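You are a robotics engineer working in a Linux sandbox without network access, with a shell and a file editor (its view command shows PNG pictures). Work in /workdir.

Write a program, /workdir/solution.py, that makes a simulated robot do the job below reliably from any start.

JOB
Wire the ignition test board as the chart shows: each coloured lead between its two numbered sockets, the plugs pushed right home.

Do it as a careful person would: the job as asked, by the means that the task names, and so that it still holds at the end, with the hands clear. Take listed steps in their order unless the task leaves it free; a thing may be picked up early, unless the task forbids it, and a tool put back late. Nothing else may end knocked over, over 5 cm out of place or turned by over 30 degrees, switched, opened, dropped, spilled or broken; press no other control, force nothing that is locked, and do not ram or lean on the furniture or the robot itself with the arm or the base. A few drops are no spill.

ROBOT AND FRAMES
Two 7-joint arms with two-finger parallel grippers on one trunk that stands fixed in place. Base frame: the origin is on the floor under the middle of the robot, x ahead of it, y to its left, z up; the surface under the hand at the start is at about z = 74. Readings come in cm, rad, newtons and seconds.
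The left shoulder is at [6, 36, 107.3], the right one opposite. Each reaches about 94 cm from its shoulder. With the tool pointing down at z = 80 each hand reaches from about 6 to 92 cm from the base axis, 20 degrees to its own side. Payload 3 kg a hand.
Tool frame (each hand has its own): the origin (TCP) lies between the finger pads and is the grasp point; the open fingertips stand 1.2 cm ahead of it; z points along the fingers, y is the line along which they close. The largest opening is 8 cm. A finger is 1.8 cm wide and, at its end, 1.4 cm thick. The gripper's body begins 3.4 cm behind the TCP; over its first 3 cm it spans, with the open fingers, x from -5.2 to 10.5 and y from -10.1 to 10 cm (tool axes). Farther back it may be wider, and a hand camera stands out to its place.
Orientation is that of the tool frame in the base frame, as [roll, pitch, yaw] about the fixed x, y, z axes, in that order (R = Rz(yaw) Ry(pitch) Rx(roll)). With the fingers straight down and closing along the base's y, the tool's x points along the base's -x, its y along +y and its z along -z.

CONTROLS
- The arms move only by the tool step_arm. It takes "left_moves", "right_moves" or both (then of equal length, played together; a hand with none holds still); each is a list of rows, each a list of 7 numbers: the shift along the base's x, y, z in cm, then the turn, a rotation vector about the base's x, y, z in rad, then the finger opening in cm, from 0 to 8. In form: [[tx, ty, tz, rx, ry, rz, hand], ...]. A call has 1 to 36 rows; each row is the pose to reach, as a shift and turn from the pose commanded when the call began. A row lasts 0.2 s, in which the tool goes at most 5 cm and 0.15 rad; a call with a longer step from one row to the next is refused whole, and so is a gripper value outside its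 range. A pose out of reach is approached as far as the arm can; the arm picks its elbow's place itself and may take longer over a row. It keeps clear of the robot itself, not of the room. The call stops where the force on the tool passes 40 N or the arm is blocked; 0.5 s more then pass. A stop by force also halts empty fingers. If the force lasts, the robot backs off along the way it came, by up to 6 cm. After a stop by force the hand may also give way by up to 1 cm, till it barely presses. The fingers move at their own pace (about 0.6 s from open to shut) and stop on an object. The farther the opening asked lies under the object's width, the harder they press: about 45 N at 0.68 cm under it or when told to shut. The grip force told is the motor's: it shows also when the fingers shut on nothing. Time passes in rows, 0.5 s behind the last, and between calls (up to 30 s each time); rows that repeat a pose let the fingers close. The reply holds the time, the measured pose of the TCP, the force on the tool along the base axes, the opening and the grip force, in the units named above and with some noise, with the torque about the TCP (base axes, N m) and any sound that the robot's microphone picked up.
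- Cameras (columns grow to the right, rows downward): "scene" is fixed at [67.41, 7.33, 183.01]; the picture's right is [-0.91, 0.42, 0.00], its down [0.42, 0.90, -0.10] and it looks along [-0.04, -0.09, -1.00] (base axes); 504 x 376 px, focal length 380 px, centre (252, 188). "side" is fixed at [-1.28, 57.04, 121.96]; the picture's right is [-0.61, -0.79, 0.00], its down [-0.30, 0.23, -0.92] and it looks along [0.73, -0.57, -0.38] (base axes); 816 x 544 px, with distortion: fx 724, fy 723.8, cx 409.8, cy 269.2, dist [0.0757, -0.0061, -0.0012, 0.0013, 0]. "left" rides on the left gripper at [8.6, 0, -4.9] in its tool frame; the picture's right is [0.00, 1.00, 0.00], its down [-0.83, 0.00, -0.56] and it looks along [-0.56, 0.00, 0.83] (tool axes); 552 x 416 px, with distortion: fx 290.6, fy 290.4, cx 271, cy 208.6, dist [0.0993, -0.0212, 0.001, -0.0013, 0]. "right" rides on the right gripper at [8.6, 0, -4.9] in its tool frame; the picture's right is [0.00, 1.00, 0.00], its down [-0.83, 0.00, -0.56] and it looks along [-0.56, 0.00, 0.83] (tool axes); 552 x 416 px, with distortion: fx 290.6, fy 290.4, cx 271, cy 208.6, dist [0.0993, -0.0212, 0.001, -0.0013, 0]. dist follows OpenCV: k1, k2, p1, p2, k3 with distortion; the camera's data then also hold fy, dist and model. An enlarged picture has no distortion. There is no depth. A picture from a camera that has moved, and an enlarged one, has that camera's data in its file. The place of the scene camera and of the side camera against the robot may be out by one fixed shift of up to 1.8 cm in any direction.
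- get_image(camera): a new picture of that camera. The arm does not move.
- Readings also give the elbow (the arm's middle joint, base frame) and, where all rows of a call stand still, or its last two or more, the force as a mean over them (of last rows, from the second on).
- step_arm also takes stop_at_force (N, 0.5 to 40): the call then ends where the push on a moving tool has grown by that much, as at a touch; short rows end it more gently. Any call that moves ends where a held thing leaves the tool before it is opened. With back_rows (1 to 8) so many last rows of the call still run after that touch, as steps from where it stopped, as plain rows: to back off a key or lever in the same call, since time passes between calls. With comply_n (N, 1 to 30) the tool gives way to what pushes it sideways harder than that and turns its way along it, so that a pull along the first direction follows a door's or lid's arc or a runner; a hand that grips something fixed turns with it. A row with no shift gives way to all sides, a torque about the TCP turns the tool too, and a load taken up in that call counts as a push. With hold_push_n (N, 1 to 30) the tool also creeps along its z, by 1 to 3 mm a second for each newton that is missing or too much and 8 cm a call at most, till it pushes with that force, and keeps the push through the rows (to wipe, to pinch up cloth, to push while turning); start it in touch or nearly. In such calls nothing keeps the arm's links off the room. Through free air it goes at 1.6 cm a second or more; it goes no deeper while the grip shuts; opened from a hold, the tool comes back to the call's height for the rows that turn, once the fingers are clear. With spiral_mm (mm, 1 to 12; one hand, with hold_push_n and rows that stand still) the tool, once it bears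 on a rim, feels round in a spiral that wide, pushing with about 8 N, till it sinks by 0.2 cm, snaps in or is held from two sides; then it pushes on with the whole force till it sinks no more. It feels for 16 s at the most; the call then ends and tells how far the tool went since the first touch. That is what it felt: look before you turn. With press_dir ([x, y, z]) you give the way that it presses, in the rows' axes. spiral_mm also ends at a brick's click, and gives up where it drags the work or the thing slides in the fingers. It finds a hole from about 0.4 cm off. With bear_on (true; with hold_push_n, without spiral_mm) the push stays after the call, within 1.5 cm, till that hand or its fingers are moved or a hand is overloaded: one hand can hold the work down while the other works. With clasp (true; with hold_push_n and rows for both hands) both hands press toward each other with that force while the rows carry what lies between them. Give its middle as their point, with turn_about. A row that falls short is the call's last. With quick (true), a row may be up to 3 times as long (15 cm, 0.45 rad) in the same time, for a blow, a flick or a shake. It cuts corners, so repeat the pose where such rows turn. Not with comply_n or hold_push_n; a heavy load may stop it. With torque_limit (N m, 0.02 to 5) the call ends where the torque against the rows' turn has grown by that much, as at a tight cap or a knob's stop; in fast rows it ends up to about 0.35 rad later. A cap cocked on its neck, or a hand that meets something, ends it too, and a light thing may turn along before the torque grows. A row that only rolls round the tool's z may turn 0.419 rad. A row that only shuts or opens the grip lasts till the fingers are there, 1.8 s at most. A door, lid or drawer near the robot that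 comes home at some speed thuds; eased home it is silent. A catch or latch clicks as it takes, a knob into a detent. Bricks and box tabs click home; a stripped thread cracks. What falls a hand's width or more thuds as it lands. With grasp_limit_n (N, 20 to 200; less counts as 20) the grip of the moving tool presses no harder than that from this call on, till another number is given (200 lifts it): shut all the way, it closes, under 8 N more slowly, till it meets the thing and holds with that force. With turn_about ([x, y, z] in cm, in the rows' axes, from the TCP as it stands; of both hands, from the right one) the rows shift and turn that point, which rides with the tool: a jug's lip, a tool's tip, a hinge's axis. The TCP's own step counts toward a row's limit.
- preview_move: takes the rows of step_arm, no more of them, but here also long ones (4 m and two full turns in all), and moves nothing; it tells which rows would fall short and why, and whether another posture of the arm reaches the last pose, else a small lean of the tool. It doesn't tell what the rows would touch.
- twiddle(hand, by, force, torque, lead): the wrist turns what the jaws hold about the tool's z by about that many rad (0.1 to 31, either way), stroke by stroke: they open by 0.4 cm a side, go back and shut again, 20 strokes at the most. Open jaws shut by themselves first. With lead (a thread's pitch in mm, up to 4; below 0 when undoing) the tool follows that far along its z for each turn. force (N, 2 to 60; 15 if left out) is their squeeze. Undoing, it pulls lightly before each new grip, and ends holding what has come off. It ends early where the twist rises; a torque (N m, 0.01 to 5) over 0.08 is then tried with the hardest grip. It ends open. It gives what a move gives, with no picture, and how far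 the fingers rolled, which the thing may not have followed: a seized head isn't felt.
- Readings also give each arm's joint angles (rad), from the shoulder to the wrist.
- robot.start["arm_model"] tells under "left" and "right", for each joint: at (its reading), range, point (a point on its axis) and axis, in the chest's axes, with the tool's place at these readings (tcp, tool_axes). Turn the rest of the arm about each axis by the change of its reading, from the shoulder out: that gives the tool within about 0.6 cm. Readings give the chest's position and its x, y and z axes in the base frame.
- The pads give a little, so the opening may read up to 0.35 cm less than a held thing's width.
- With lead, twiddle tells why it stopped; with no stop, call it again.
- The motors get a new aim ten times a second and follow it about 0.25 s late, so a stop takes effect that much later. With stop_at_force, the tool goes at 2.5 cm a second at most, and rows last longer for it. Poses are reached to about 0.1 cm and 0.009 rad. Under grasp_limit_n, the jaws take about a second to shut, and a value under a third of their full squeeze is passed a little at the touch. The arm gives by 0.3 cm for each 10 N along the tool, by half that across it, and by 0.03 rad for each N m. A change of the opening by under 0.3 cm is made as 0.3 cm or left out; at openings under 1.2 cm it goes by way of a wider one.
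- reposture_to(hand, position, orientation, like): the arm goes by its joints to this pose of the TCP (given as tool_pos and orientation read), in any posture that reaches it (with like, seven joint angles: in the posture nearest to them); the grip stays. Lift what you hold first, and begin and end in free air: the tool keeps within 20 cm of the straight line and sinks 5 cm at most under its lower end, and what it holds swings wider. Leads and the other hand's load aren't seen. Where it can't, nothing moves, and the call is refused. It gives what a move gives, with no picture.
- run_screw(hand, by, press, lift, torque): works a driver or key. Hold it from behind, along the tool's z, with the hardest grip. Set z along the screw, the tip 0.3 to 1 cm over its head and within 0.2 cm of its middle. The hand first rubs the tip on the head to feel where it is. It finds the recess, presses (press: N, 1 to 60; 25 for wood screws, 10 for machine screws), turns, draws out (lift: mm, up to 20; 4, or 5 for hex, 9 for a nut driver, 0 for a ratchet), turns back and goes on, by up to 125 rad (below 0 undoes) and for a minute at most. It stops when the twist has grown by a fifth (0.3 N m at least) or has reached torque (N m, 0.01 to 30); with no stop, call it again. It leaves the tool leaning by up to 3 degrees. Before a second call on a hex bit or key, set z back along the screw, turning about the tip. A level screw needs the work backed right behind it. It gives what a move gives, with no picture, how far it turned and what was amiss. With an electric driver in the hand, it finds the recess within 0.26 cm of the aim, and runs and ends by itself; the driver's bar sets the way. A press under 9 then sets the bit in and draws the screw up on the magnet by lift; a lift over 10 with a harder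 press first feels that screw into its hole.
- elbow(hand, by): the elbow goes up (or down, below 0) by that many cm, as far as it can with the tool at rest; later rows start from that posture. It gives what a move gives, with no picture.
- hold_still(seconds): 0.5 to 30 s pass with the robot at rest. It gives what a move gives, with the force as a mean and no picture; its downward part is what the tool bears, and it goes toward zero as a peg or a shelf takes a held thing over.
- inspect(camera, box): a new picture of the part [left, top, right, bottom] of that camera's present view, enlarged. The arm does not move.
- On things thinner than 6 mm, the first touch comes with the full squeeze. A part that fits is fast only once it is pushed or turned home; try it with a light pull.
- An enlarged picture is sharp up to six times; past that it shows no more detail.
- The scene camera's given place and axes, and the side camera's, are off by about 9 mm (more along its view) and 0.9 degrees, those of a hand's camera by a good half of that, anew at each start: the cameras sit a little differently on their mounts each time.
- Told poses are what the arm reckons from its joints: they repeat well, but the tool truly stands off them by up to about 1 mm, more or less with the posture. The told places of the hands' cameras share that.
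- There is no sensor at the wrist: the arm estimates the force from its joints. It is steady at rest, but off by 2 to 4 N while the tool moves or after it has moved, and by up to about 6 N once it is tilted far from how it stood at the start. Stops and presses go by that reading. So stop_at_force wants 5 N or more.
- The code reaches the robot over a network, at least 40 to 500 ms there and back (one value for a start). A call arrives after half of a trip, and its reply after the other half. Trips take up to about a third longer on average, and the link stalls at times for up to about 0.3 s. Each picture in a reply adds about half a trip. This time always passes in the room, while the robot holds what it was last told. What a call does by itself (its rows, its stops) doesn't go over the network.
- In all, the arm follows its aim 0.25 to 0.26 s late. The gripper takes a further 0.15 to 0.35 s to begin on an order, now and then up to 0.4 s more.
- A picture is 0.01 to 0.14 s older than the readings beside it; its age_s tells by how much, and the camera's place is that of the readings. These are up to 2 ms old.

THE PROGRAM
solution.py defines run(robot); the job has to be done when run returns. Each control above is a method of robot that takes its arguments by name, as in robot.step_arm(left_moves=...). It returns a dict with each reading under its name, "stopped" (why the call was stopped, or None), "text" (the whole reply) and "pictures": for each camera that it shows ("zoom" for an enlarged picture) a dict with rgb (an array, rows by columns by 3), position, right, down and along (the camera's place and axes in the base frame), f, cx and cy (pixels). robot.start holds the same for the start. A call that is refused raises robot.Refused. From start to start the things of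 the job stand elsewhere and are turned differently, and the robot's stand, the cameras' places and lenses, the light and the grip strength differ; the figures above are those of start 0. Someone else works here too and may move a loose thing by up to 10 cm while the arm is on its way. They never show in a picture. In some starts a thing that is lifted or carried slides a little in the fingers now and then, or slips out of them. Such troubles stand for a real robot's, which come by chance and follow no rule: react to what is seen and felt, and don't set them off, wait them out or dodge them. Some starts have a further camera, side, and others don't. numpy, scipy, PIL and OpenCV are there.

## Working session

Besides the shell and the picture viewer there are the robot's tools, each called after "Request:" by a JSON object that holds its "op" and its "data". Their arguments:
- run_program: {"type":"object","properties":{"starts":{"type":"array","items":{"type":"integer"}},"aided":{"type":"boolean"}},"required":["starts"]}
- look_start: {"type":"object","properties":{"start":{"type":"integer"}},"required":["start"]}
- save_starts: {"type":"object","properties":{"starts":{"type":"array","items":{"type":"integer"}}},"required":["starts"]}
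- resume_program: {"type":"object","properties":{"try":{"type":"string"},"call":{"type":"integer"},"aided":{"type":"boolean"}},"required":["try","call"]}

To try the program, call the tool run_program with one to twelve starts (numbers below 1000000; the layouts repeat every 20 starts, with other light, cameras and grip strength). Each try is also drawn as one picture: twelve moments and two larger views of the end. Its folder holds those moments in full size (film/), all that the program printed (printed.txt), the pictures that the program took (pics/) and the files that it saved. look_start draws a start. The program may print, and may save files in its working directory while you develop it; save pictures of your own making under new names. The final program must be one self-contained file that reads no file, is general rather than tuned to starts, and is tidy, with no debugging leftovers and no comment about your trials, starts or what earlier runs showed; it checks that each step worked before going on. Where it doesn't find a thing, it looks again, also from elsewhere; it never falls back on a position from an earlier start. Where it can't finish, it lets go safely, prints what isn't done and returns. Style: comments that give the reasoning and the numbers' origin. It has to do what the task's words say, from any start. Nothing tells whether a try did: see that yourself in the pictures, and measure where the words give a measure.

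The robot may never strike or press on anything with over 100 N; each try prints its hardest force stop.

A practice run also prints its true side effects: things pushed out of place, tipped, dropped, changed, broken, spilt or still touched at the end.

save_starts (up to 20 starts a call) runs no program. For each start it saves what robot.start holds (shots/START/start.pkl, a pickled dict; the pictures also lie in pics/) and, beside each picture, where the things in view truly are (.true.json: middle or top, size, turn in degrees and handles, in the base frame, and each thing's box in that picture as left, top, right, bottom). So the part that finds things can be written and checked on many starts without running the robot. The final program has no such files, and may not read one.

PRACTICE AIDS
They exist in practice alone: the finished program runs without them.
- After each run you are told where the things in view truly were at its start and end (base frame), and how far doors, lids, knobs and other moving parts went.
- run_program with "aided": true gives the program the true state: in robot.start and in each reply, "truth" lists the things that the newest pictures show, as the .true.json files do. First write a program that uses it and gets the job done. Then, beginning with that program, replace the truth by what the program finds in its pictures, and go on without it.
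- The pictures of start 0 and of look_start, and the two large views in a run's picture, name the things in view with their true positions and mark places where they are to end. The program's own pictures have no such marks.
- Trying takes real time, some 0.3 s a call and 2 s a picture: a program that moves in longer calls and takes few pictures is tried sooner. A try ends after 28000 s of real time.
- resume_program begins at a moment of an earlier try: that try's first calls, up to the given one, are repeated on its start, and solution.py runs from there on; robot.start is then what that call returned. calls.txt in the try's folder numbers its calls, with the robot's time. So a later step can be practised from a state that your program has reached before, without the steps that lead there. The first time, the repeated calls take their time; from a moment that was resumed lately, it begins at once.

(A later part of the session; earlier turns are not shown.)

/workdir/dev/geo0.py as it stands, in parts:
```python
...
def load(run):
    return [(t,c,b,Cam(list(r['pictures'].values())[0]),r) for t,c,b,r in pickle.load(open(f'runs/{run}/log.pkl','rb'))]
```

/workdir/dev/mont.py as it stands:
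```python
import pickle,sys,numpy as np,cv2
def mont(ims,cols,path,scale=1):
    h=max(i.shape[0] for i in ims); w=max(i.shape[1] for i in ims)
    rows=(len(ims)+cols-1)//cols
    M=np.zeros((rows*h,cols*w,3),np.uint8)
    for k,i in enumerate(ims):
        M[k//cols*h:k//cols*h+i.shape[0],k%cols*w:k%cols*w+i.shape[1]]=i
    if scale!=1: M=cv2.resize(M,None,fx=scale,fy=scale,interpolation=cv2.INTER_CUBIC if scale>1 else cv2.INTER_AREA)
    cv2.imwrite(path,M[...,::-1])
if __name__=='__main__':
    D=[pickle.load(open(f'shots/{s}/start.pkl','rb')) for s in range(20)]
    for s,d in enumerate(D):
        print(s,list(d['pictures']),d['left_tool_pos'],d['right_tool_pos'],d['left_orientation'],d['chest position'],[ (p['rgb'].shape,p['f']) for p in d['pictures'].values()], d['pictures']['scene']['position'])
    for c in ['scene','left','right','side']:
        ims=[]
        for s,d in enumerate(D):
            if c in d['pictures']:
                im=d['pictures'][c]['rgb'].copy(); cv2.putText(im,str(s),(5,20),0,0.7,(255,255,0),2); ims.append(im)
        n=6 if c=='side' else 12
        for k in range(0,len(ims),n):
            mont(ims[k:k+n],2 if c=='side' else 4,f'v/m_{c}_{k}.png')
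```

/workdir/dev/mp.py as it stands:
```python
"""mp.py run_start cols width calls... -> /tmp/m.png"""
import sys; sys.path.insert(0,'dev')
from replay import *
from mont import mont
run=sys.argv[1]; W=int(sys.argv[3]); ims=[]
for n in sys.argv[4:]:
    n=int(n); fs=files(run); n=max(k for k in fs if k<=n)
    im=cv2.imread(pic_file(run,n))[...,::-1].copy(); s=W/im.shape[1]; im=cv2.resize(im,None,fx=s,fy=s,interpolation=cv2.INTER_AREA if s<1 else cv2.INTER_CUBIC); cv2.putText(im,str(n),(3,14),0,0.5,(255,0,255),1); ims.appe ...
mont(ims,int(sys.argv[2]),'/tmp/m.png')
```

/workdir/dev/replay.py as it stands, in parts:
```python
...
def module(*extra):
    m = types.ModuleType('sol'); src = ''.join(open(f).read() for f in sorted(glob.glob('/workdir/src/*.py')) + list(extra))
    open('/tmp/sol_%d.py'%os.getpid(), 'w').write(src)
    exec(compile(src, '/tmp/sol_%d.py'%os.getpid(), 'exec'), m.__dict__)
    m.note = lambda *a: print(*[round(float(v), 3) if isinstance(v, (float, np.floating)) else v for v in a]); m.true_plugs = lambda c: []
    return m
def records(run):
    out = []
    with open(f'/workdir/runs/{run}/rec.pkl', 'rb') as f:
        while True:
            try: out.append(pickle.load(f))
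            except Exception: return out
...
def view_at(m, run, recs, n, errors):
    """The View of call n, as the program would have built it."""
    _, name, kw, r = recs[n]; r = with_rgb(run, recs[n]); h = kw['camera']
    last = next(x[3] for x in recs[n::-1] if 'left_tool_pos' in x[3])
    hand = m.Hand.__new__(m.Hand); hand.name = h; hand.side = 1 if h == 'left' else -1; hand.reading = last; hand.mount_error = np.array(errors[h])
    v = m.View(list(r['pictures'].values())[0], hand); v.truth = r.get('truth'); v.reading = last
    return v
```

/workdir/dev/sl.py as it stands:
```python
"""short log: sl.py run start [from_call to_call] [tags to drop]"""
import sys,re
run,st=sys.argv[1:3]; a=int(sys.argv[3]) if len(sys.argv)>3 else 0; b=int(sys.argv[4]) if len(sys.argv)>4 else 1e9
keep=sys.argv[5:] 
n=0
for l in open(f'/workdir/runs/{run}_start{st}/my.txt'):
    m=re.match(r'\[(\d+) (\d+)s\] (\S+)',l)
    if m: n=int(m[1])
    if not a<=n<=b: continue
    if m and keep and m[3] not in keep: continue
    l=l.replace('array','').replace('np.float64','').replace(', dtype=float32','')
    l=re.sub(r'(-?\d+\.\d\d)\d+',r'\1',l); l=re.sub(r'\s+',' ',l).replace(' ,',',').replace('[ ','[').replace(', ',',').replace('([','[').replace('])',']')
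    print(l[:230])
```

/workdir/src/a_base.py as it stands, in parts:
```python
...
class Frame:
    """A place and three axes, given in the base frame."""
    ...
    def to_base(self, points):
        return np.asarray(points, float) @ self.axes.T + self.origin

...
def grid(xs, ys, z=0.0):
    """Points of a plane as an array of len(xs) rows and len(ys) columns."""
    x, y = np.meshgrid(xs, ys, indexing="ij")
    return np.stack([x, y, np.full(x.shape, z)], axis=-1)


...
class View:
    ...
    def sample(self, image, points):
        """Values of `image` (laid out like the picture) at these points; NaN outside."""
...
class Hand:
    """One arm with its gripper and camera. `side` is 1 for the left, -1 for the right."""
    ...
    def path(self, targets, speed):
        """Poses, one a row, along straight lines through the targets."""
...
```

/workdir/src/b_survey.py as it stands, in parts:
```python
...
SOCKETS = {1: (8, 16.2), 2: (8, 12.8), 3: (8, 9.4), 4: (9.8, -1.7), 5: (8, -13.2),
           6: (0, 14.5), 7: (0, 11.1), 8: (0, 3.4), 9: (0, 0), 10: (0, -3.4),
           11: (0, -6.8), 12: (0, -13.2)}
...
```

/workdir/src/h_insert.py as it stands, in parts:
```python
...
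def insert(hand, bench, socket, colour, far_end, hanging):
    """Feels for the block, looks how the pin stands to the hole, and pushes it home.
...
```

View /tmp/m1.png

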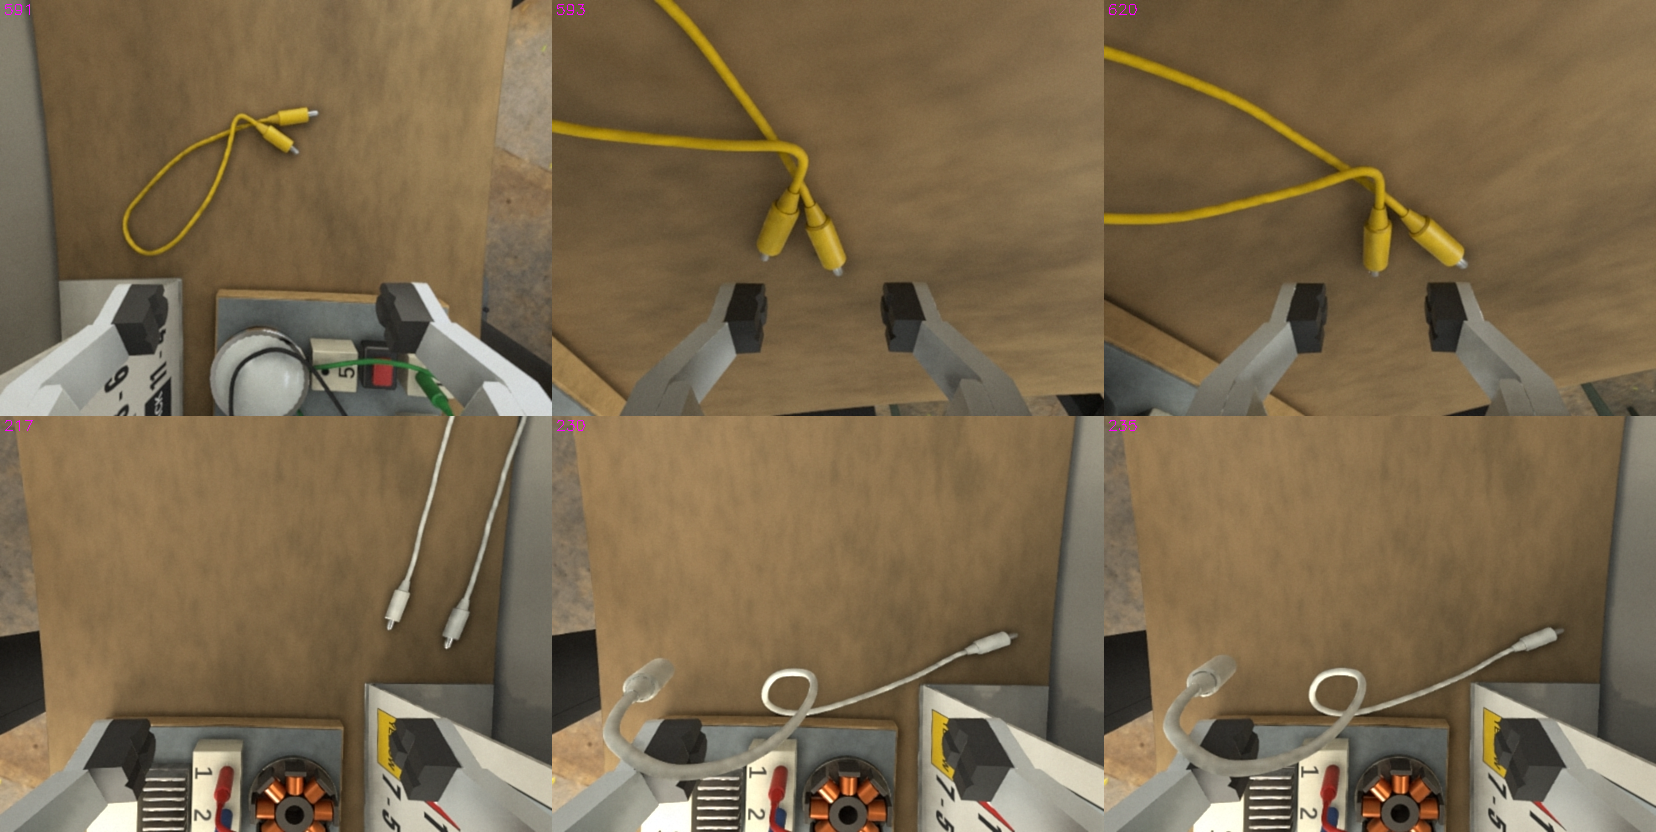

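View /tmp/m.png

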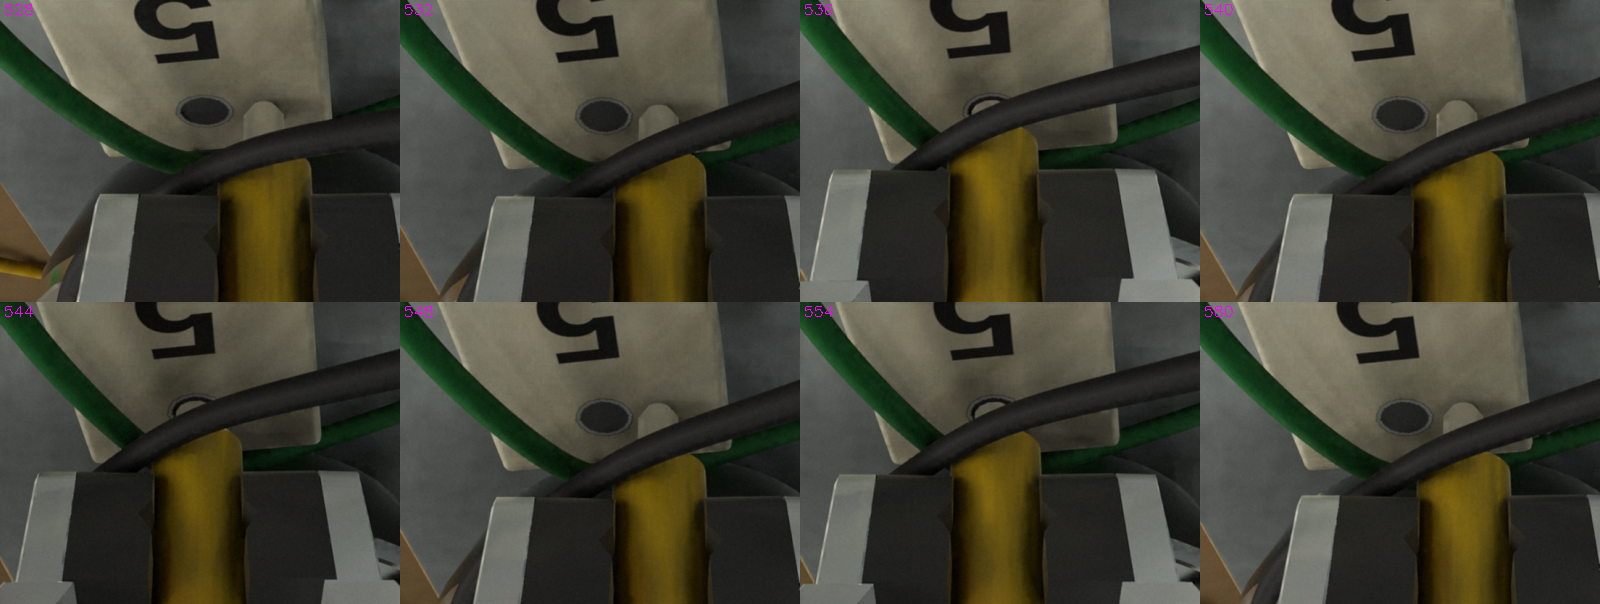

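```bash
cd /workdir && grep -h "\] tip" runs/016_*/my.txt runs/020_*/my.txt | wc -l; python3 - <<'E'
import re,glob,numpy as np
rows=[]
for f in sorted(glob.glob('/workdir/runs/016_*/my.txt')+glob.glob('/workdir/runs/020_*/my.txt')):
    L=open(f).read().split('\n')
    for i,l in enumerate(L):
        m=re.match(r'\[(\d+) \d+s\] tip (None|\[.*?\]) \[(.*?)\] (\S+) (\S+) (\S+) (\S+)',l)
        if m:
            off=np.array(m[3].split(),float); nxt=[x for x in L[i+1:i+4] if 'push' in x or 'yaws' in x][:1]
            y=[x for x in L[:i] if 'yaws' in x][-1].split()
            rows.append((f[14:27],int(m[1]),y[3],float(y[4]),off[0],off[1],float(m[4]),float(m[5]),float(m[6]),m[7],' '.join(nxt[0].split()[2:9])[:50] if nxt else ''))
a=np.array([r[3:9] for r in rows]); ok=(a[:,0]==12)
print(np.percentile(a[ok],[5,25,50,75,95],axis=0).round(2))
for r in rows:
    if abs(r[7])>2.4 or abs(r[4])>0.17 or r[8]<0.5 or r[3]!=12: print(*[round(v,2) if isinstance(v,float) else v for v in r])
E
```

```text
197
[[ 12.    -0.15  -0.07  -0.39 -19.64   0.39]
 [ 12.    -0.04  -0.02  -0.21  -0.38   0.55]
 [ 12.     0.04   0.02  -0.13   0.38   0.6 ]
 [ 12.     0.14   0.05  -0.02   1.     0.63]
 [ 12.     1.01   0.11   0.08   2.91   0.68]]
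016_start1008 355 10 12.0 -0.18 -0.01 -0.28 -0.75 0.59 1.11 push True [ 0.05 0.001 -0.91 ]
016_start1008 394 5 12.0 0.39 0.01 -0.2 -0.38 0.45 1.09 yaws 5 12 [(-0.06, -20), (-0.0, -10),
016_start1010 428 7 12.0 -0.15 -0.04 -0.16 4.75 0.59 1.08 yaws 7 16.75 [(0.08, 0), (0.13, -10),
016_start1010 432 7 16.75 0.02 0.01 0.01 0.62 0.6 1.08 push True [-0.092 0.066 -0.95 ] 0.965
016_start1014 127 9 12.0 -0.18 -0.06 -0.01 5.0 0.57 1.1 yaws 9 17.0 [(-0.4, 20), (-0.3, 20),
016_start1014 131 9 17.0 0.14 0.02 -0.03 -3.5 0.58 1.1 yaws 9 13.5 [(-0.42, 20), (-0.31, 20),
016_start1014 135 9 13.5 0.0 -0.01 0.01 -0.38 0.61 1.1 push True [-0.022 0.031 -0.95 ] 0.95
016_start1014 174 1 12.0 -0.24 -0.05 0.28 1.0 0.63 1.1 push True [-0.046 0.004 -0.94 ] 0.905
016_start1014 264 6 12.0 -0.18 -0.05 0.13 1.0 0.63 1.11 push True [-0.081 0. -1.1 ] 0.995
016_start1014 389 10 12.0 0.21 -0.03 -0.24 1.12 0.59 1.13 push True [-0.031 -0.008 -0.92 ] 1.01
016_start1014 436 5 12.0 0.2 -0.04 -0.11 0.0 0.68 1.11 push True [-0.013 -0.037 -0.94 ] 0.965
016_start1014 474 7 12.0 0.21 -0.05 -0.07 0.25 0.6 1.1 push True [ 0.004 0.054 -0.95 ]
016_start1014 512 11 12.0 0.23 -0.04 -0.06 0.75 0.67 1.12 push True [-0.037 -0.022 -0.95 ] 0.965
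016_start1014 552 4 12.0 0.19 -0.03 -0.06 1.0 0.56 1.1 push True [-0.035 0.114 -0.93 ] 0.935
016_start1016 111 8 12.0 -0.13 0.01 -0.57 2.5 0.56 1.12 yaws 8 12 [(-0.58, 30), (-0.47, 20),
016_start1016 115 8 12.0 -0.17 -0.04 -0.57 2.88 0.55 1.12 yaws 8 12 [(-0.58, 30), (-0.47, 20),
016_start1018 114 9 12.0 0.18 0.03 -0.18 0.75 0.64 1.12 push True [-0.075 0.027 -0.92 ] 0.95
016_start1018 151 1 12.0 0.21 0.04 0.08 1.0 0.61 1.11 push True [ 0.127 -0.009 -1.02 ]
016_start1018 189 8 12.0 0.28 0.04 0.03 1.0 0.62 1.11 push True [-0.032 -0.02 -0.95 ] 0.95
016_start1018 499 4 12.0 0.13 0.02 -0.0 -6.88 0.4 1.11 yaws 4 12 [(1.06, -10), (1.09, 0),
016_start1018 503 4 12.0 0.13 -0.38 -0.0 -8.25 0.39 1.11 yaws 4 12 [(1.06, -10), (1.09, 0),
016_start1018 507 4 12.0 0.12 -0.02 0.02 -6.12 0.43 1.11 yaws 4 12 [(1.06, -10), (1.09, 0),
016_start1018 511 4 12.0 0.97 0.03 0.01 -30.38 0.4 1.11 yaws 4 12 [(1.06, -10), (1.09, 0),
016_start1018 515 4 12.0 0.16 -0.01 -0.01 -6.62 0.42 1.11 yaws 4 12 [(1.06, -10), (1.09, 0),
016_start1018 519 4 12.0 0.18 0.02 -0.0 -7.12 0.43 1.11 
016_start1018 556 4 12.0 0.99 0.06 -0.22 -24.25 0.37 1.11 yaws 4 12 [(1.06, -10), (1.09, 0),
016_start1018 560 4 12.0 0.91 0.04 -0.2 -7.0 0.36 1.11 yaws 4 12 [(1.06, -10), (1.09, 0),
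016_start1018 564 4 12.0 1.12 0.01 -0.18 -31.5 0.43 1.11 yaws 4 12 [(1.06, -10), (1.09, 0),
016_start1018 568 4 12.0 0.41 0.03 -0.2 -0.62 0.38 1.11 yaws 4 12 [(1.06, -10), (1.09, 0),
016_start1018 572 4 12.0 1.06 0.04 -0.19 -23.12 0.37 1.11 yaws 4 12 [(1.06, -10), (1.09, 0),
016_start1018 576 4 12.0 1.01 0.05 -0.22 -29.75 0.38 1.11 
016_start1018 610 4 12.0 1.22 0.06 -0.31 -18.12 0.34 1.12 yaws 4 12 [(1.06, -10), (1.09, 0),
016_start1018 614 4 12.0 1.14 0.05 -0.28 -32.88 0.44 1.12 yaws 4 12 [(1.06, -10), (1.09, 0),
016_start1018 618 4 12.0 1.05 0.06 -0.29 -12.12 0.37 1.12 yaws 4 12 [(1.06, -10), (1.09, 0),
016_start1018 622 4 12.0 1.12 0.02 -0.3 -32.25 0.4 1.12 yaws 4 12 [(1.06, -10), (1.09, 0),
016_start1018 626 4 12.0 1.14 0.03 -0.28 -19.25 0.36 1.12 yaws 4 12 [(1.06, -10), (1.09, 0),
016_start1018 630 4 12.0 0.8 0.04 -0.29 -8.12 0.37 1.12 
016_start1018 664 4 12.0 0.03 0.05 -0.15 -1.12 0.4 1.11 yaws 4 12 [(1.06, -10), (1.09, 0),
016_start1018 668 4 12.0 1.31 0.04 -0.13 -35.5 0.39 1.11 yaws 4 12 [(1.06, -10), (1.09, 0),
016_start1018 672 4 12.0 0.25 0.01 -0.12 -6.0 0.44 1.11 yaws 4 12 [(1.06, -10), (1.09, 0),
016_start1018 676 4 12.0 1.13 0.03 -0.13 -30.62 0.43 1.11 yaws 4 12 [(1.06, -10), (1.09, 0),
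016_start1018 680 4 12.0 0.52 -0.0 -0.14 -15.0 0.4 1.11 yaws 4 12 [(1.06, -10), (1.09, 0),
016_start1018 684 4 12.0 0.54 0.03 -0.12 -15.38 0.45 1.11 
016_start1019 116 9 12.0 0.23 0.02 -0.19 -0.25 0.59 1.1 push True [-0.02 0.019 -0.94 ] 0.98
020_start1012 416 5 12.0 0.16 0.01 -0.08 -8.88 0.5 1.12 yaws 5 3.125 [(-0.03, -10), (0.03, -10),
020_start1012 420 5 3.12 -0.04 -0.03 -0.03 9.38 0.65 1.12 yaws 5 12.5 [(-0.24, -10), (-0.19, -10),
020_start1012 424 5 12.5 0.02 0.04 0.02 -0.25 0.57 1.12 yaws 5 12.5 [(-0.24, -10), (-0.19, -10),
020_start1012 428 5 12.5 0.01 0.03 0.03 0.0 0.72 1.1 push True [-0.088 0.025 -0.98 ] 1.04
020_start1012 555 11 12.0 -0.01 0.02 -0.24 3.25 0.5 1.12 yaws 11 15.25 [(1.58, -170), (1.73, -180),
020_start1012 559 11 15.25 -0.01 -0.0 0.02 0.38 0.44 1.12 yaws 11 15.25 [(1.58, -170), (1.73, -180),
020_start1012 563 11 15.25 0.1 -0.04 0.01 -2.88 0.64 1.12 push True [-0.038 -0.01 -0.92 ] 0.965
020_start1017 113 9 12.0 -0.22 -0.06 -0.02 3.62 0.59 1.09 yaws 9 15.625 [(-0.42, 20), (-0.32, 20),
020_start1017 117 9 15.62 0.01 0.03 -0.01 0.0 0.62 1.09 push True [-0.076 0.014 -0.94 ] 0.965
020_start1017 317 12 12.0 -0.13 0.05 -0.23 6.0 0.58 1.13 yaws 12 18.0 [(1.36, -160), (1.43, -160),
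020_start1017 321 12 18.0 -0.01 -0.02 0.01 0.38 0.58 1.13 push True [ 0.079 0.111 -0.94 ]
020_start1017 418 11 12.0 0.13 0.02 -0.13 3.62 0.62 1.09 yaws 11 15.625 [(0.11, -10), (0.35, 0),
020_start1017 422 11 15.62 -0.07 -0.03 0.03 0.38 0.59 1.09 push True [-0.025 0.003 -0.96 ] 0.98
020_start1017 480 11 12.0 0.34 -0.02 0.12 -7.12 0.64 1.09 yaws 11 4.875 [(0.03, -10), (0.05, 0),
020_start1017 484 11 4.88 0.02 0.02 0.01 -0.38 0.67 1.09 push True [ 0.015 0.015 -0.96 ]
020_start1028 78 2 12.0 0.33 -0.03 -0.0 0.38 0.69 1.1 push True [-0.022 -0.071 -0.97 ] 0.965
020_start1028 116 9 12.0 0.19 0.02 -0.28 0.62 0.57 1.1 push True [-0.072 0.011 -0.94 ] 0.95
020_start1028 190 8 12.0 0.2 0.05 0.09 0.75 0.68 1.1 push True [ 0.003 -0.03 -0.96 ]
020_start1028 229 6 12.0 0.2 -0.02 -0.15 1.88 0.6 1.1 push True [-0.045 -0.053 -0.94 ] 0.92
020_start1028 472 11 12.0 0.74 -0.06 -0.4 -16.88 0.59 1.13 yaws 11 12 [(1.52, -170), (1.81, -180),
020_start1028 476 11 12.0 0.41 -0.06 -0.39 -8.0 0.58 1.13 yaws 11 12 [(1.52, -170), (1.81, -180),
020_start1028 518 4 12.0 -0.13 -0.06 -0.47 20.38 0.55 1.07 
020_start1038 154 6 12.0 -0.28 0.12 -0.01 7.12 0.55 1.09 yaws 6 19.125 [(-0.51, 30), (-0.51, 40),
020_start1038 158 6 19.12 -0.01 -0.04 -0.03 0.0 0.56 1.09 push True [ 0.023 -0.005 -0.92 ]
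020_start1038 317 12 12.0 -0.22 0.02 -0.07 3.25 0.6 1.09 yaws 12 15.25 [(-0.37, -20), (-0.27, -20),
020_start1038 321 12 15.25 -0.01 0.01 0.01 0.38 0.63 1.09 push True [-0.036 0.034 -0.98 ] 0.92
020_start1038 540 5 12.0 0.08 0.07 -0.14 -0.75 0.45 1.09 yaws 5 12 [(-0.18, -10), (-0.13, -10),
020_start1038 548 5 12.0 0.08 0.05 -0.14 0.38 0.49 1.09 push True [ 0.053 0.008 -0.92 ]
020_start1039 164 1 12.0 -0.07 -0.06 -0.02 2.5 0.61 1.09 push True [-0.043 -0.032 -0.93 ] 0.905
020_start1039 528 5 12.0 0.01 0.06 -0.17 -6.12 0.54 1.12 yaws 5 5.875 [(-0.02, -10), (0.02, -10),
020_start1039 532 5 5.88 -0.06 -0.0 -0.0 -1.88 0.55 1.12 push False [-0.088 -0.066 -0.46 ] 0.575
020_start1039 540 5 5.88 -0.03 -0.01 -0.01 -1.0 0.56 1.09 push False [-0.021 0.002 -0.44 ] 0.53
020_start1039 548 5 5.88 -0.11 -0.02 -0.03 -2.88 0.55 1.09 push False [-0.048 -0.022 -0.42 ] 0.53
020_start1039 580 5 5.88 -0.15 -0.0 -0.09 -4.62 0.51 1.09 yaws 5 1.25 [] 0
```

```bash
cd /workdir && python3 dev/sl.py 020 1038 415 460 | cut -c1-230; python3 dev/sl.py 020 1017 430 535 plugs close TROUBLE picked POP retaken | cut -c1-230; python3 dev/mp.py 020_start1038 3 552 425 427 440 && cp /tmp/m.png /tmp/m1.png;  python3 dev/mp.py 020_start1017 3 552 457 459 502 && python3 -c "
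import cv2,numpy as np
cv2.imwrite('/tmp/m.png',np.vstack([cv2.imread('/tmp/m1.png'),cv2.imread('/tmp/m.png')]))"
```

```text
[415 830s] push True [-0.00 0.01 -0.92 ] 0.90 0.64 [2.1 0.6 1. ] 1.09 [] 
[424 847s] plugs black [([51.87,-38.01,277.5,7.5,0. ],[0.96,0.97])] [0.96,0.57,0.96,0.57] [] 
[424 847s] grasps [((-0.25),0)] 0 
[424 847s] landing 11.0 0.0 
[427 855s] close [51.93 -38.04 277.5 13.5 0. ] [0.93 0.94 0.97 ] [51.93 -38.04 74.77] [] 
black lead: something is under the fingers 
[430 859s] TROUBLE [52.14 -38.11 76.26] 2.24 
[437 871s] plugs black [([51.92,-38.06,276.75,10.5,0.16],[0.95,0.97])] [0.96,0.93,0.96] [] 
[437 871s] grasps [((-0.26),0)] 1 
[437 871s] landing 11.0 0.0 
[440 879s] close [51.94 -38.07 276.37 16.5 0.00] [0.93 0.95 0.96] [51.94 -38.07 74.84] [] 
black lead: something is under the fingers 
[443 883s] TROUBLE [52.12 -38.19 76.25] 2.24 
[450 896s] plugs black [([51.88,-38.01,276.75,10.5,0. ],[0.95,0.97])] [0.96,0.96] [] 
[450 896s] grasps [((-0.26),0)] 2 
[450 896s] landing 11.0 0.0 
[450 896s] yaws 11 12 [(0.05,-10),(0.08,0),(0.23,10),(0.81,40)] 30 
[453 907s] retaken 1.09 [0.00 -0.01 -0.08] [1.3 -0.2 0.2] 
[454 910s] POP [44.74 -15.77 82.06] 1.09 
[455 914s] yaws 11 12 [(0.05,-10),(0.08,0),(0.23,10),(0.81,40)] 30 
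[460 933s] tip [0.00 0.01 0. ] [-0.02 0.02 0.08] -0.08 1.5 0.64 1.09 [] 
[438 954s] plugs black [([41.28,-35.1,270.75,3.,0. ],[0.93,0.94])] [0.93,0.93,0.68] [] 
[441 963s] close [41.28 -35.15 270.37 10. 0. ] [0.92 0.94 0.9 ] [41.28 -35.15 74.75] [] 
[445 970s] picked 0.05 1.07 [41.39 -35.09 75.26] [0.2 -2.5 2.6] 
black lead: right hand: stopped in row 5 (right hand): the held thing left the tool; the commanded pose is now the measured one 
[446 971s] TROUBLE [41.27 -34.96 83.99] 0.0 
[456 990s] plugs black [([39.47,-34.5,267.,-7.5,0. ],[0.94,0.94])] [0.94,0.94,0.57] [] 
[459 999s] close [39.45 -34.58 264. 10.5 0. ] [0.93 0.94 0.97] [39.45 -34.58 74.76] [] 
black lead: something is under the fingers 
[462 1004s] TROUBLE [39.45 -34.43 76.4 ] 2.29 
[470 1019s] plugs black [([39.44,-34.5,266.25,-4.5,0. ],[0.93,0.94])] [0.93,0.93,0.93] [] 
[473 1032s] retaken 1.09 [-0.02 0.05 0.05] [-0.5 1.9 2. ] 
[474 1034s] POP [33.8 -14.2 81.96] 1.09 
[499 1096s] plugs black [([38.55,-38.13,260.25,1.5,0. ],[0.92,0.95])] [0.94,0.94,0.56] [] 
[502 1105s] close [38.56 -38.16 259.87 6.5 0. ] [0.92 0.94 0.98] [38.56 -38.16 74.68] [] 
black lead: something is under the fingers 
[505 1110s] TROUBLE [38.72 -38.04 76.33] 2.31 
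[513 1126s] plugs black [([38.57,-38.16,261.,0.,0. ],[0.92,0.94])] [0.93,0.93,0.55] [] 
[516 1136s] close [38.57 -38.18 259.87 3. 0. ] [0.90 0.93 0.98 ] [38.57 -38.18 74.60] [] 
black lead: something is under the fingers 
[519 1141s] TROUBLE [38.72 -38.04 76.36] 2.29 
[526 1155s] plugs black [([38.57,-38.18,260.25,1.5,0.03],[0.9,0.94])] [0.92,0.92,0.56] [] 
[529 1168s] retaken 1.09 [0.01 0.10 0.03] [-3. 2.3 2. ] 
[530 1171s] POP [33.87 -14.12 81.99] 1.09 
```

View /tmp/m.png

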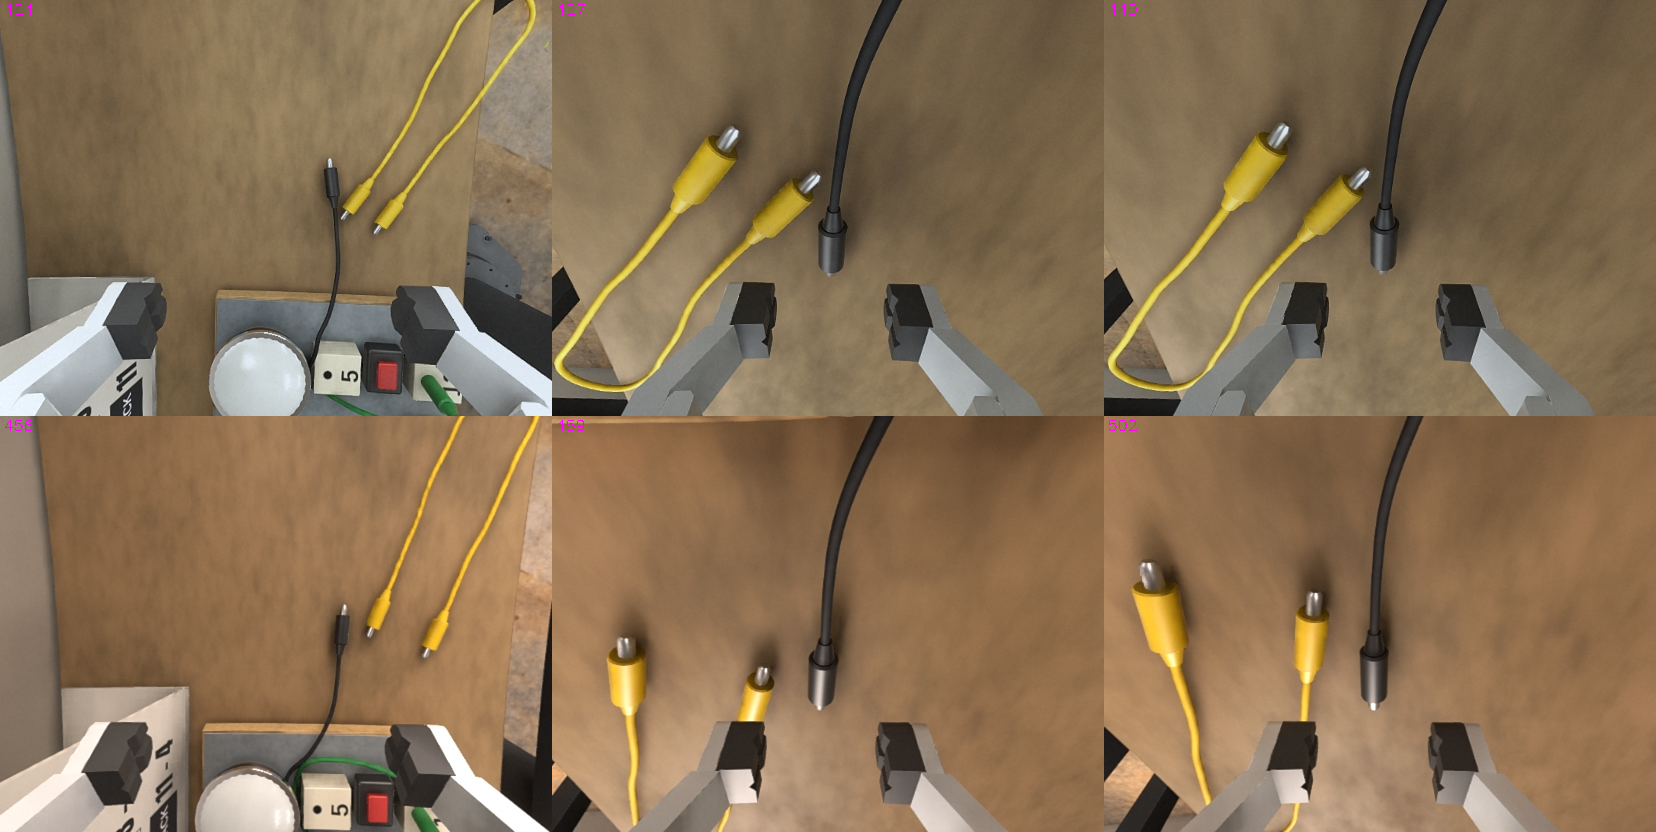

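```bash
cd /workdir && python3 dev/mp.py 020_start1012 4 400 416 420 424 428 555 559 563 567 && cp /tmp/m.png /tmp/m1.png;  python3 dev/mp.py 020_start1028 4 400 472 476 480 518 && python3 -c "
import cv2,numpy as np
cv2.imwrite('/tmp/m.png',np.vstack([cv2.imread('/tmp/m1.png'),cv2.imread('/tmp/m.png')]))"; python3 dev/sl.py 020 1028 440 577 | cut -c1-170; cat dev/replay.py
```

```text
[446 886s] plugs black [([55.9,-39.28,78.75,0.,0. ],[nan,0.95]),([50.94,-38.14,84.75,0.,0. ],[nan,0.92])] [0.77,0.77,0.76,0.75,0.76,0.6] [] 
[446 886s] grasps [((-0.16),1)] 0 
[446 886s] landing 11.0 0.0 
[448 890s] close [50.90 -38.03 85.12 6. 0. ] [nan 0.86 0.99] [50.90 -38.03 74.67] [] 
[452 895s] picked 0.08 1.07 [50.95 -38.14 75.29] [-0.1 -0.6 0.6] 
[455 902s] elbow right -10.45 -8.27 [0.42,-0.68,-0.32,2.37,-0.20,1.43,-1.37] 
[457 905s] meet [41.67 -33.86 117.94 ] [] 
[459 908s] pin 0.38 [0.7 3.2 0.4] [0.3 -0.1 -1.4] 1.07 
[464 917s] regripped 1.13 [0.5 0.5 -0.5] [-0.7 3.7 -1.9] 0.06 
[466 922s] yaws 11 12 [(1.52,-170),(1.81,-180),(2.03,170),(2.49,130)] 30 
[472 943s] tip None [0.74 -0.05 0.4 ] -0.4 -16.87 0.58 1.13 [] 
[473 946s] yaws 11 12 [(1.52,-170),(1.81,-180),(2.03,170),(2.49,130)] 30 
[476 951s] tip None [0.41 -0.05 0.39 ] -0.39 -8.0 0.58 1.13 [] 
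[477 953s] yaws 11 12 [(1.52,-170),(1.81,-180),(2.03,170),(2.49,130)] 30 
[480 961s] tip None [0.16 -0.00 0.39 ] -0.39 0.37 0.69 1.13 [] 
[481 964s] body {'plain': 1.0} -1.78 
[486 969s] push True [-0.02 0.05 -0.97 ] 0.90 0.69 [-0.7 -0.7 2.7] 1.13 [] 
[491 980s] elbow right -12.16 -7.36 [0.70,-0.57,-0.42,2.90,-0.03,0.83,-1.88] 
[496 985s] plugs black [([34.54,-39.63,294.,-7.5,0.03],[0.9,0.9])] [0.9,0.89,0.87] [] 
[496 985s] grasps [((-0.08),0)] 0 
[496 985s] landing 11.0 0.0 
[498 993s] close [34.55 -39.65 295.12 -6.5 0.10] [0.86 0.93 0.58] [34.55 -39.65 74.79 ] [] 
[502 998s] picked 0.21 1.07 [34.56 -39.55 75.26] [-0.4 -1. -0.1] 
[506 1010s] meet [41.29 -33.65 95.94 ] [] 
[508 1012s] pin 0.43 [1.5 1.2 8.3] [-1.5 -1. -8.8] 1.07 
[513 1023s] regripped 1.07 [-1.5 2.3 -0.2] [2.1 2. -0.4] 0.04 
[515 1028s] yaws 4 12 [(1.07,-10),(1.08,0),(1.09,0),(1.11,-10)] 6 
[518 1037s] tip [0.01 -0.00 0. ] [-0.12 -0.05 0.47 ] -0.47 20.37 0.54 1.07 [] 
[519 1040s] body {'plain': 1.0} -1.73 
black lead: the plug has turned too far in the fingers 
[519 1040s] TROUBLE [42.15 -15.01 80.95] 1.07 
[529 1059s] plugs black [([42.4,-41.74,113.25,0.,0. ],[0.91,0.92])] [0.91,0.91] [] 
[529 1059s] grasps [((-0.28),0)] 1 
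[529 1059s] landing 11.0 0.0 
[531 1063s] close [42.38 -41.72 114. -1. 0.03] [0.90 0.92 0.91] [42.38 -41.72 74.6 ] [] 
[535 1069s] picked 0.02 1.07 [42.37 -41.88 75.24] [0.2 -0.7 1.8] 
[538 1074s] elbow right -6.80 -3.73 [0.24,-0.45,-0.26,2.81,-0.17,0.76,-1.44] 
[540 1077s] meet [41.29 -33.65 95.94 ] [] 
[542 1080s] pin 0.38 [-0.6 4.7 0.2] [-0.2 -1.9 -2.1] 1.07 
[547 1090s] regripped 1.1 [1.5 1.5 -1.5] [-1.1 2.6 -1.6] 0.08 
[549 1094s] yaws 4 12 [(1.07,-10),(1.08,0),(1.09,0),(1.11,-10)] 6 
[552 1103s] tip [0.00 -0.02 0. ] [-0. 0.00 0.13 ] -0.13 0.87 0.57 1.1 [] 
[553 1105s] body {'plain': 1.0} -1.71 
[557 1110s] push True [-0.02 -0.01 -0.94 ] 0.95 0.61 [-0.3 -0.6 1.8] 1.1 [] 
[577 1147s] checked [1,2,3,4,5,6,7,8,9,10,11,12] 
All twelve plugs are home. 
cpu 62.5 
"""Offline access to a recorded run."""
import pickle, glob, cv2, numpy as np, types, os
np.set_printoptions(precision=3, suppress=True, linewidth=170)
def module(*extra):
    m = types.ModuleType('sol'); src = ''.join(open(f).read() for f in sorted(glob.glob('/workdir/src/*.py')) + list(extra))
    open('/tmp/sol_%d.py'%os.getpid(), 'w').write(src)
    exec(compile(src, '/tmp/sol_%d.py'%os.getpid(), 'exec'), m.__dict__)
    m.note = lambda *a: print(*[round(float(v), 3) if isinstance(v, (float, np.floating)) else v for v in a]); m.true_plugs = lambda c: []
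    return m
def records(run):
    out = []
    with open(f'/workdir/runs/{run}/rec.pkl', 'rb') as f:
        while True:
            try: out.append(pickle.load(f))
            except Exception: return out
import functools
@functools.lru_cache(None)
def files(run):
    """call number -> number in the picture files' names"""
    nums = sorted({int(os.path.basename(f).split('_')[0]) for f in glob.glob(f'/workdir/runs/{run}/pics/*.png')})
    calls = [r[0] for r in records(run) if r[3].get('pictures')]
    if len(nums) > len(calls): nums = nums[len(nums) - len(calls):] if calls[0] else nums[:1] + nums[len(nums) - len(calls) + 1:]
    return dict(zip(calls, nums))
def pic_file(run, n):
    return glob.glob(f'/workdir/runs/{run}/pics/{files(run)[n]:03d}_*.png')[0]
def with_rgb(run, rec):
    n, name, kw, r = rec; r = dict(r)
    if r.get('pictures'):
        k = files(run)[n]
        r['pictures'] = {c: dict(p, rgb=cv2.imread(f'/workdir/runs/{run}/pics/{k:03d}_{c}.png')[..., ::-1].copy()) for c, p in r['pictures'].items()}
    return r
class End(BaseException): pass
class Replay:
    class Refused(Exception): pass
    def __init__(s, run):
        s.run = run; s.recs = records(run); s.start = with_rgb(run, s.recs[0]); s.n = 0; s.truth = None
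    def __getattr__(s, name):
        def f(**kw):
            s.n += 1
            if s.n >= len(s.recs) or s.recs[s.n][1] != name: raise End(f'{s.n} {name}')
            r = with_rgb(s.run, s.recs[s.n])
            if r.get('pictures'): s.truth = r.get('truth')
            return r
        return f
def view_at(m, run, recs, n, errors):
    """The View of call n, as the program would have built it."""
    _, name, kw, r = recs[n]; r = with_rgb(run, recs[n]); h = kw['camera']
    last = next(x[3] for x in recs[n::-1] if 'left_tool_pos' in x[3])
    hand = m.Hand.__new__(m.Hand); hand.name = h; hand.side = 1 if h == 'left' else -1; hand.reading = last; hand.mount_error = np.array(errors[h])
    v = m.View(list(r['pictures'].values())[0], hand); v.truth = r.get('truth'); v.reading = last
    return v
```

View /tmp/m.png

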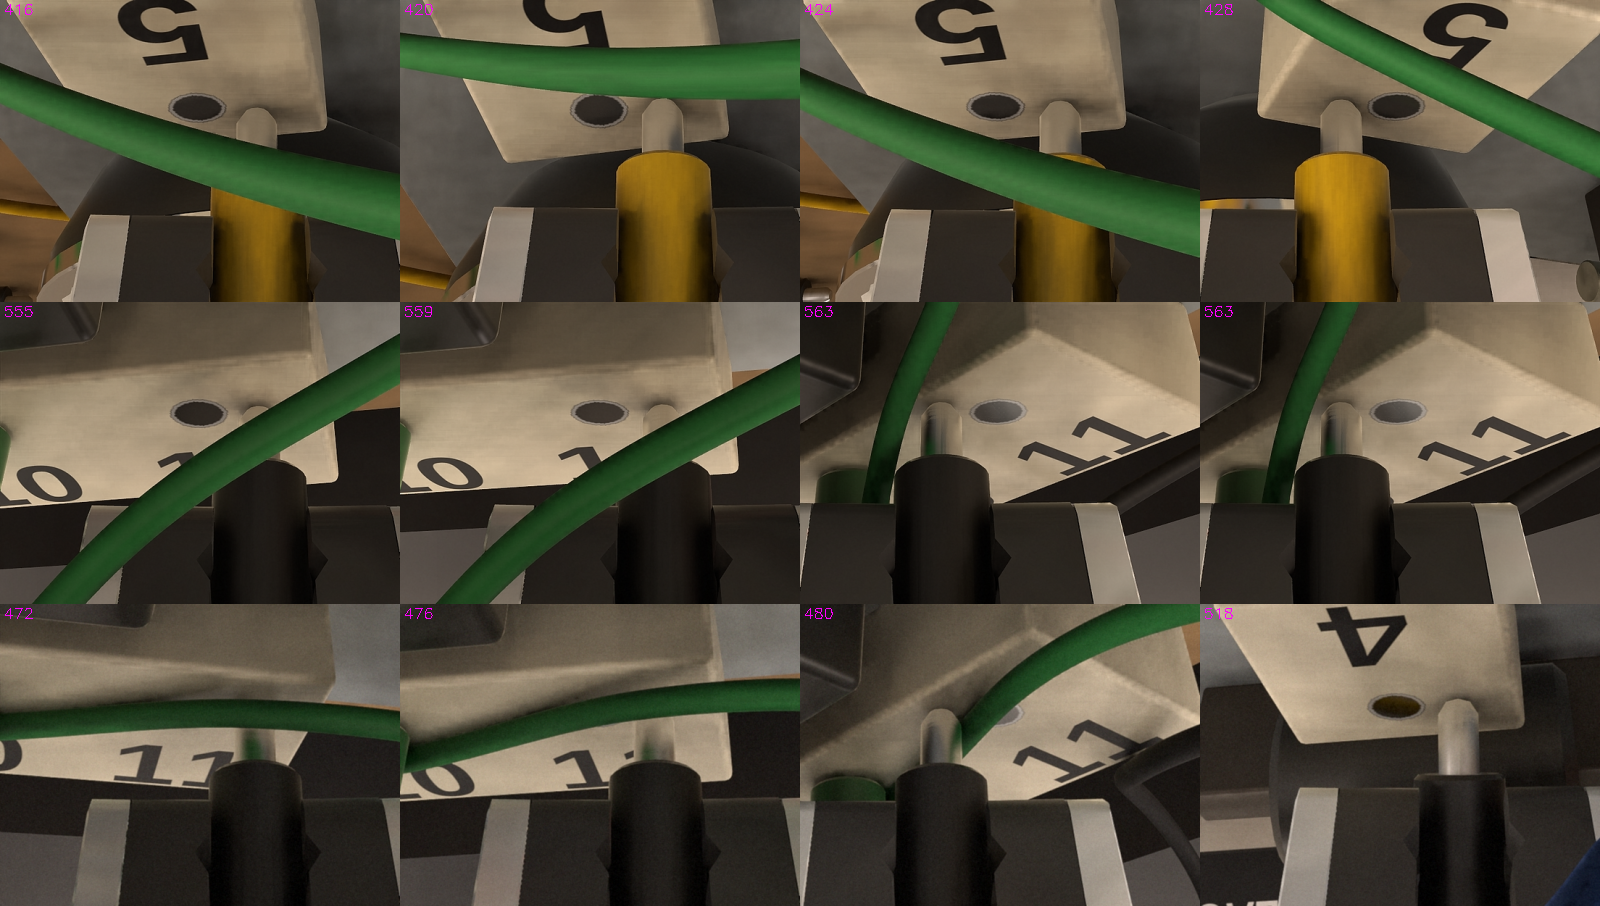

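```bash
cd /workdir && cat dev/res.py; cat dev/x6.py | head -30; cat > /tmp/t.py <<'E'
import sys; sys.path.insert(0,'dev')
from replay import *
m=module(); run='020_start1039'; R=records(run)
o,ax,err,cream,co,ca=pickle.load(open(f'runs/{run}/cal.pkl','rb')); board=m.Frame(o,ax)
m.Hand.mount_error=None
ims=[]
for n in (528,532,536,544):
    v=view_at(m,run,R,n,err); hole=board.to_base((*m.SOCKETS[5],0))
    r=np.arange(-2,2,0.01); pts=board.to_base(np.array((*m.SOCKETS[5],0.2))+m.grid(r[::-1],r[::-1]))
    im=np.nan_to_num(v.sample(v.rgb,pts)).clip(0,255).astype(np.uint8)*1
    im=cv2.convertScaleAbs(im,alpha=1.8)
    cv2.circle(im,(200,200),60,(255,0,255),1); ims.append(im)
cv2.imwrite('/tmp/m.png',np.hstack(ims)[...,::-1])
E
python3 /tmp/t.py
```

```text
def resumed(robot, run_name):
    import pickle
    o, ax, err, cream, co, cax = pickle.load(open(f'/workdir/runs/{run_name}/cal.pkl', 'rb'))
    start = dict(robot.start); start['pictures'] = {n: robot.get_image(camera=n)['pictures'][n] for n in ('left', 'right')}
    robot.start = start
    hands = [Hand(robot, "left", 1), Hand(robot, "right", -1)]
    hands[0].other, hands[1].other = hands[1], hands[0]
    for h in hands:
        h.mount_error, h.cream = err[h.name], cream[h.name]
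        if h.width < 1.3: h.opening = 0
    pickle.dump((o, ax, err, cream, co, cax), open('cal.pkl', 'wb'))
    return hands, Bench(Frame(o, ax), Frame(co, cax), 74.)

def run(robot):
    global COLOUR
    hands, bench = resumed(robot, '016_start1018')
    W = {'red': [1,8],'blue': [2,9],'yellow': [5,7],'green': [10,12],'white': [3,6],'black': [4,11]}
    for c, ss in W.items():
        for s in ss:
            if s not in (4, 10, 12): bench.seated[s] = Seat(hands[c not in ('red', 'blue', 'white')], c, bench.hole(s))
    COLOUR = 'black'
    insert(hands[1], bench, 4, 'black', bench.hole(11), False)
    note(feel_bench.__name__)
    wire_board(hands, bench, W)
```

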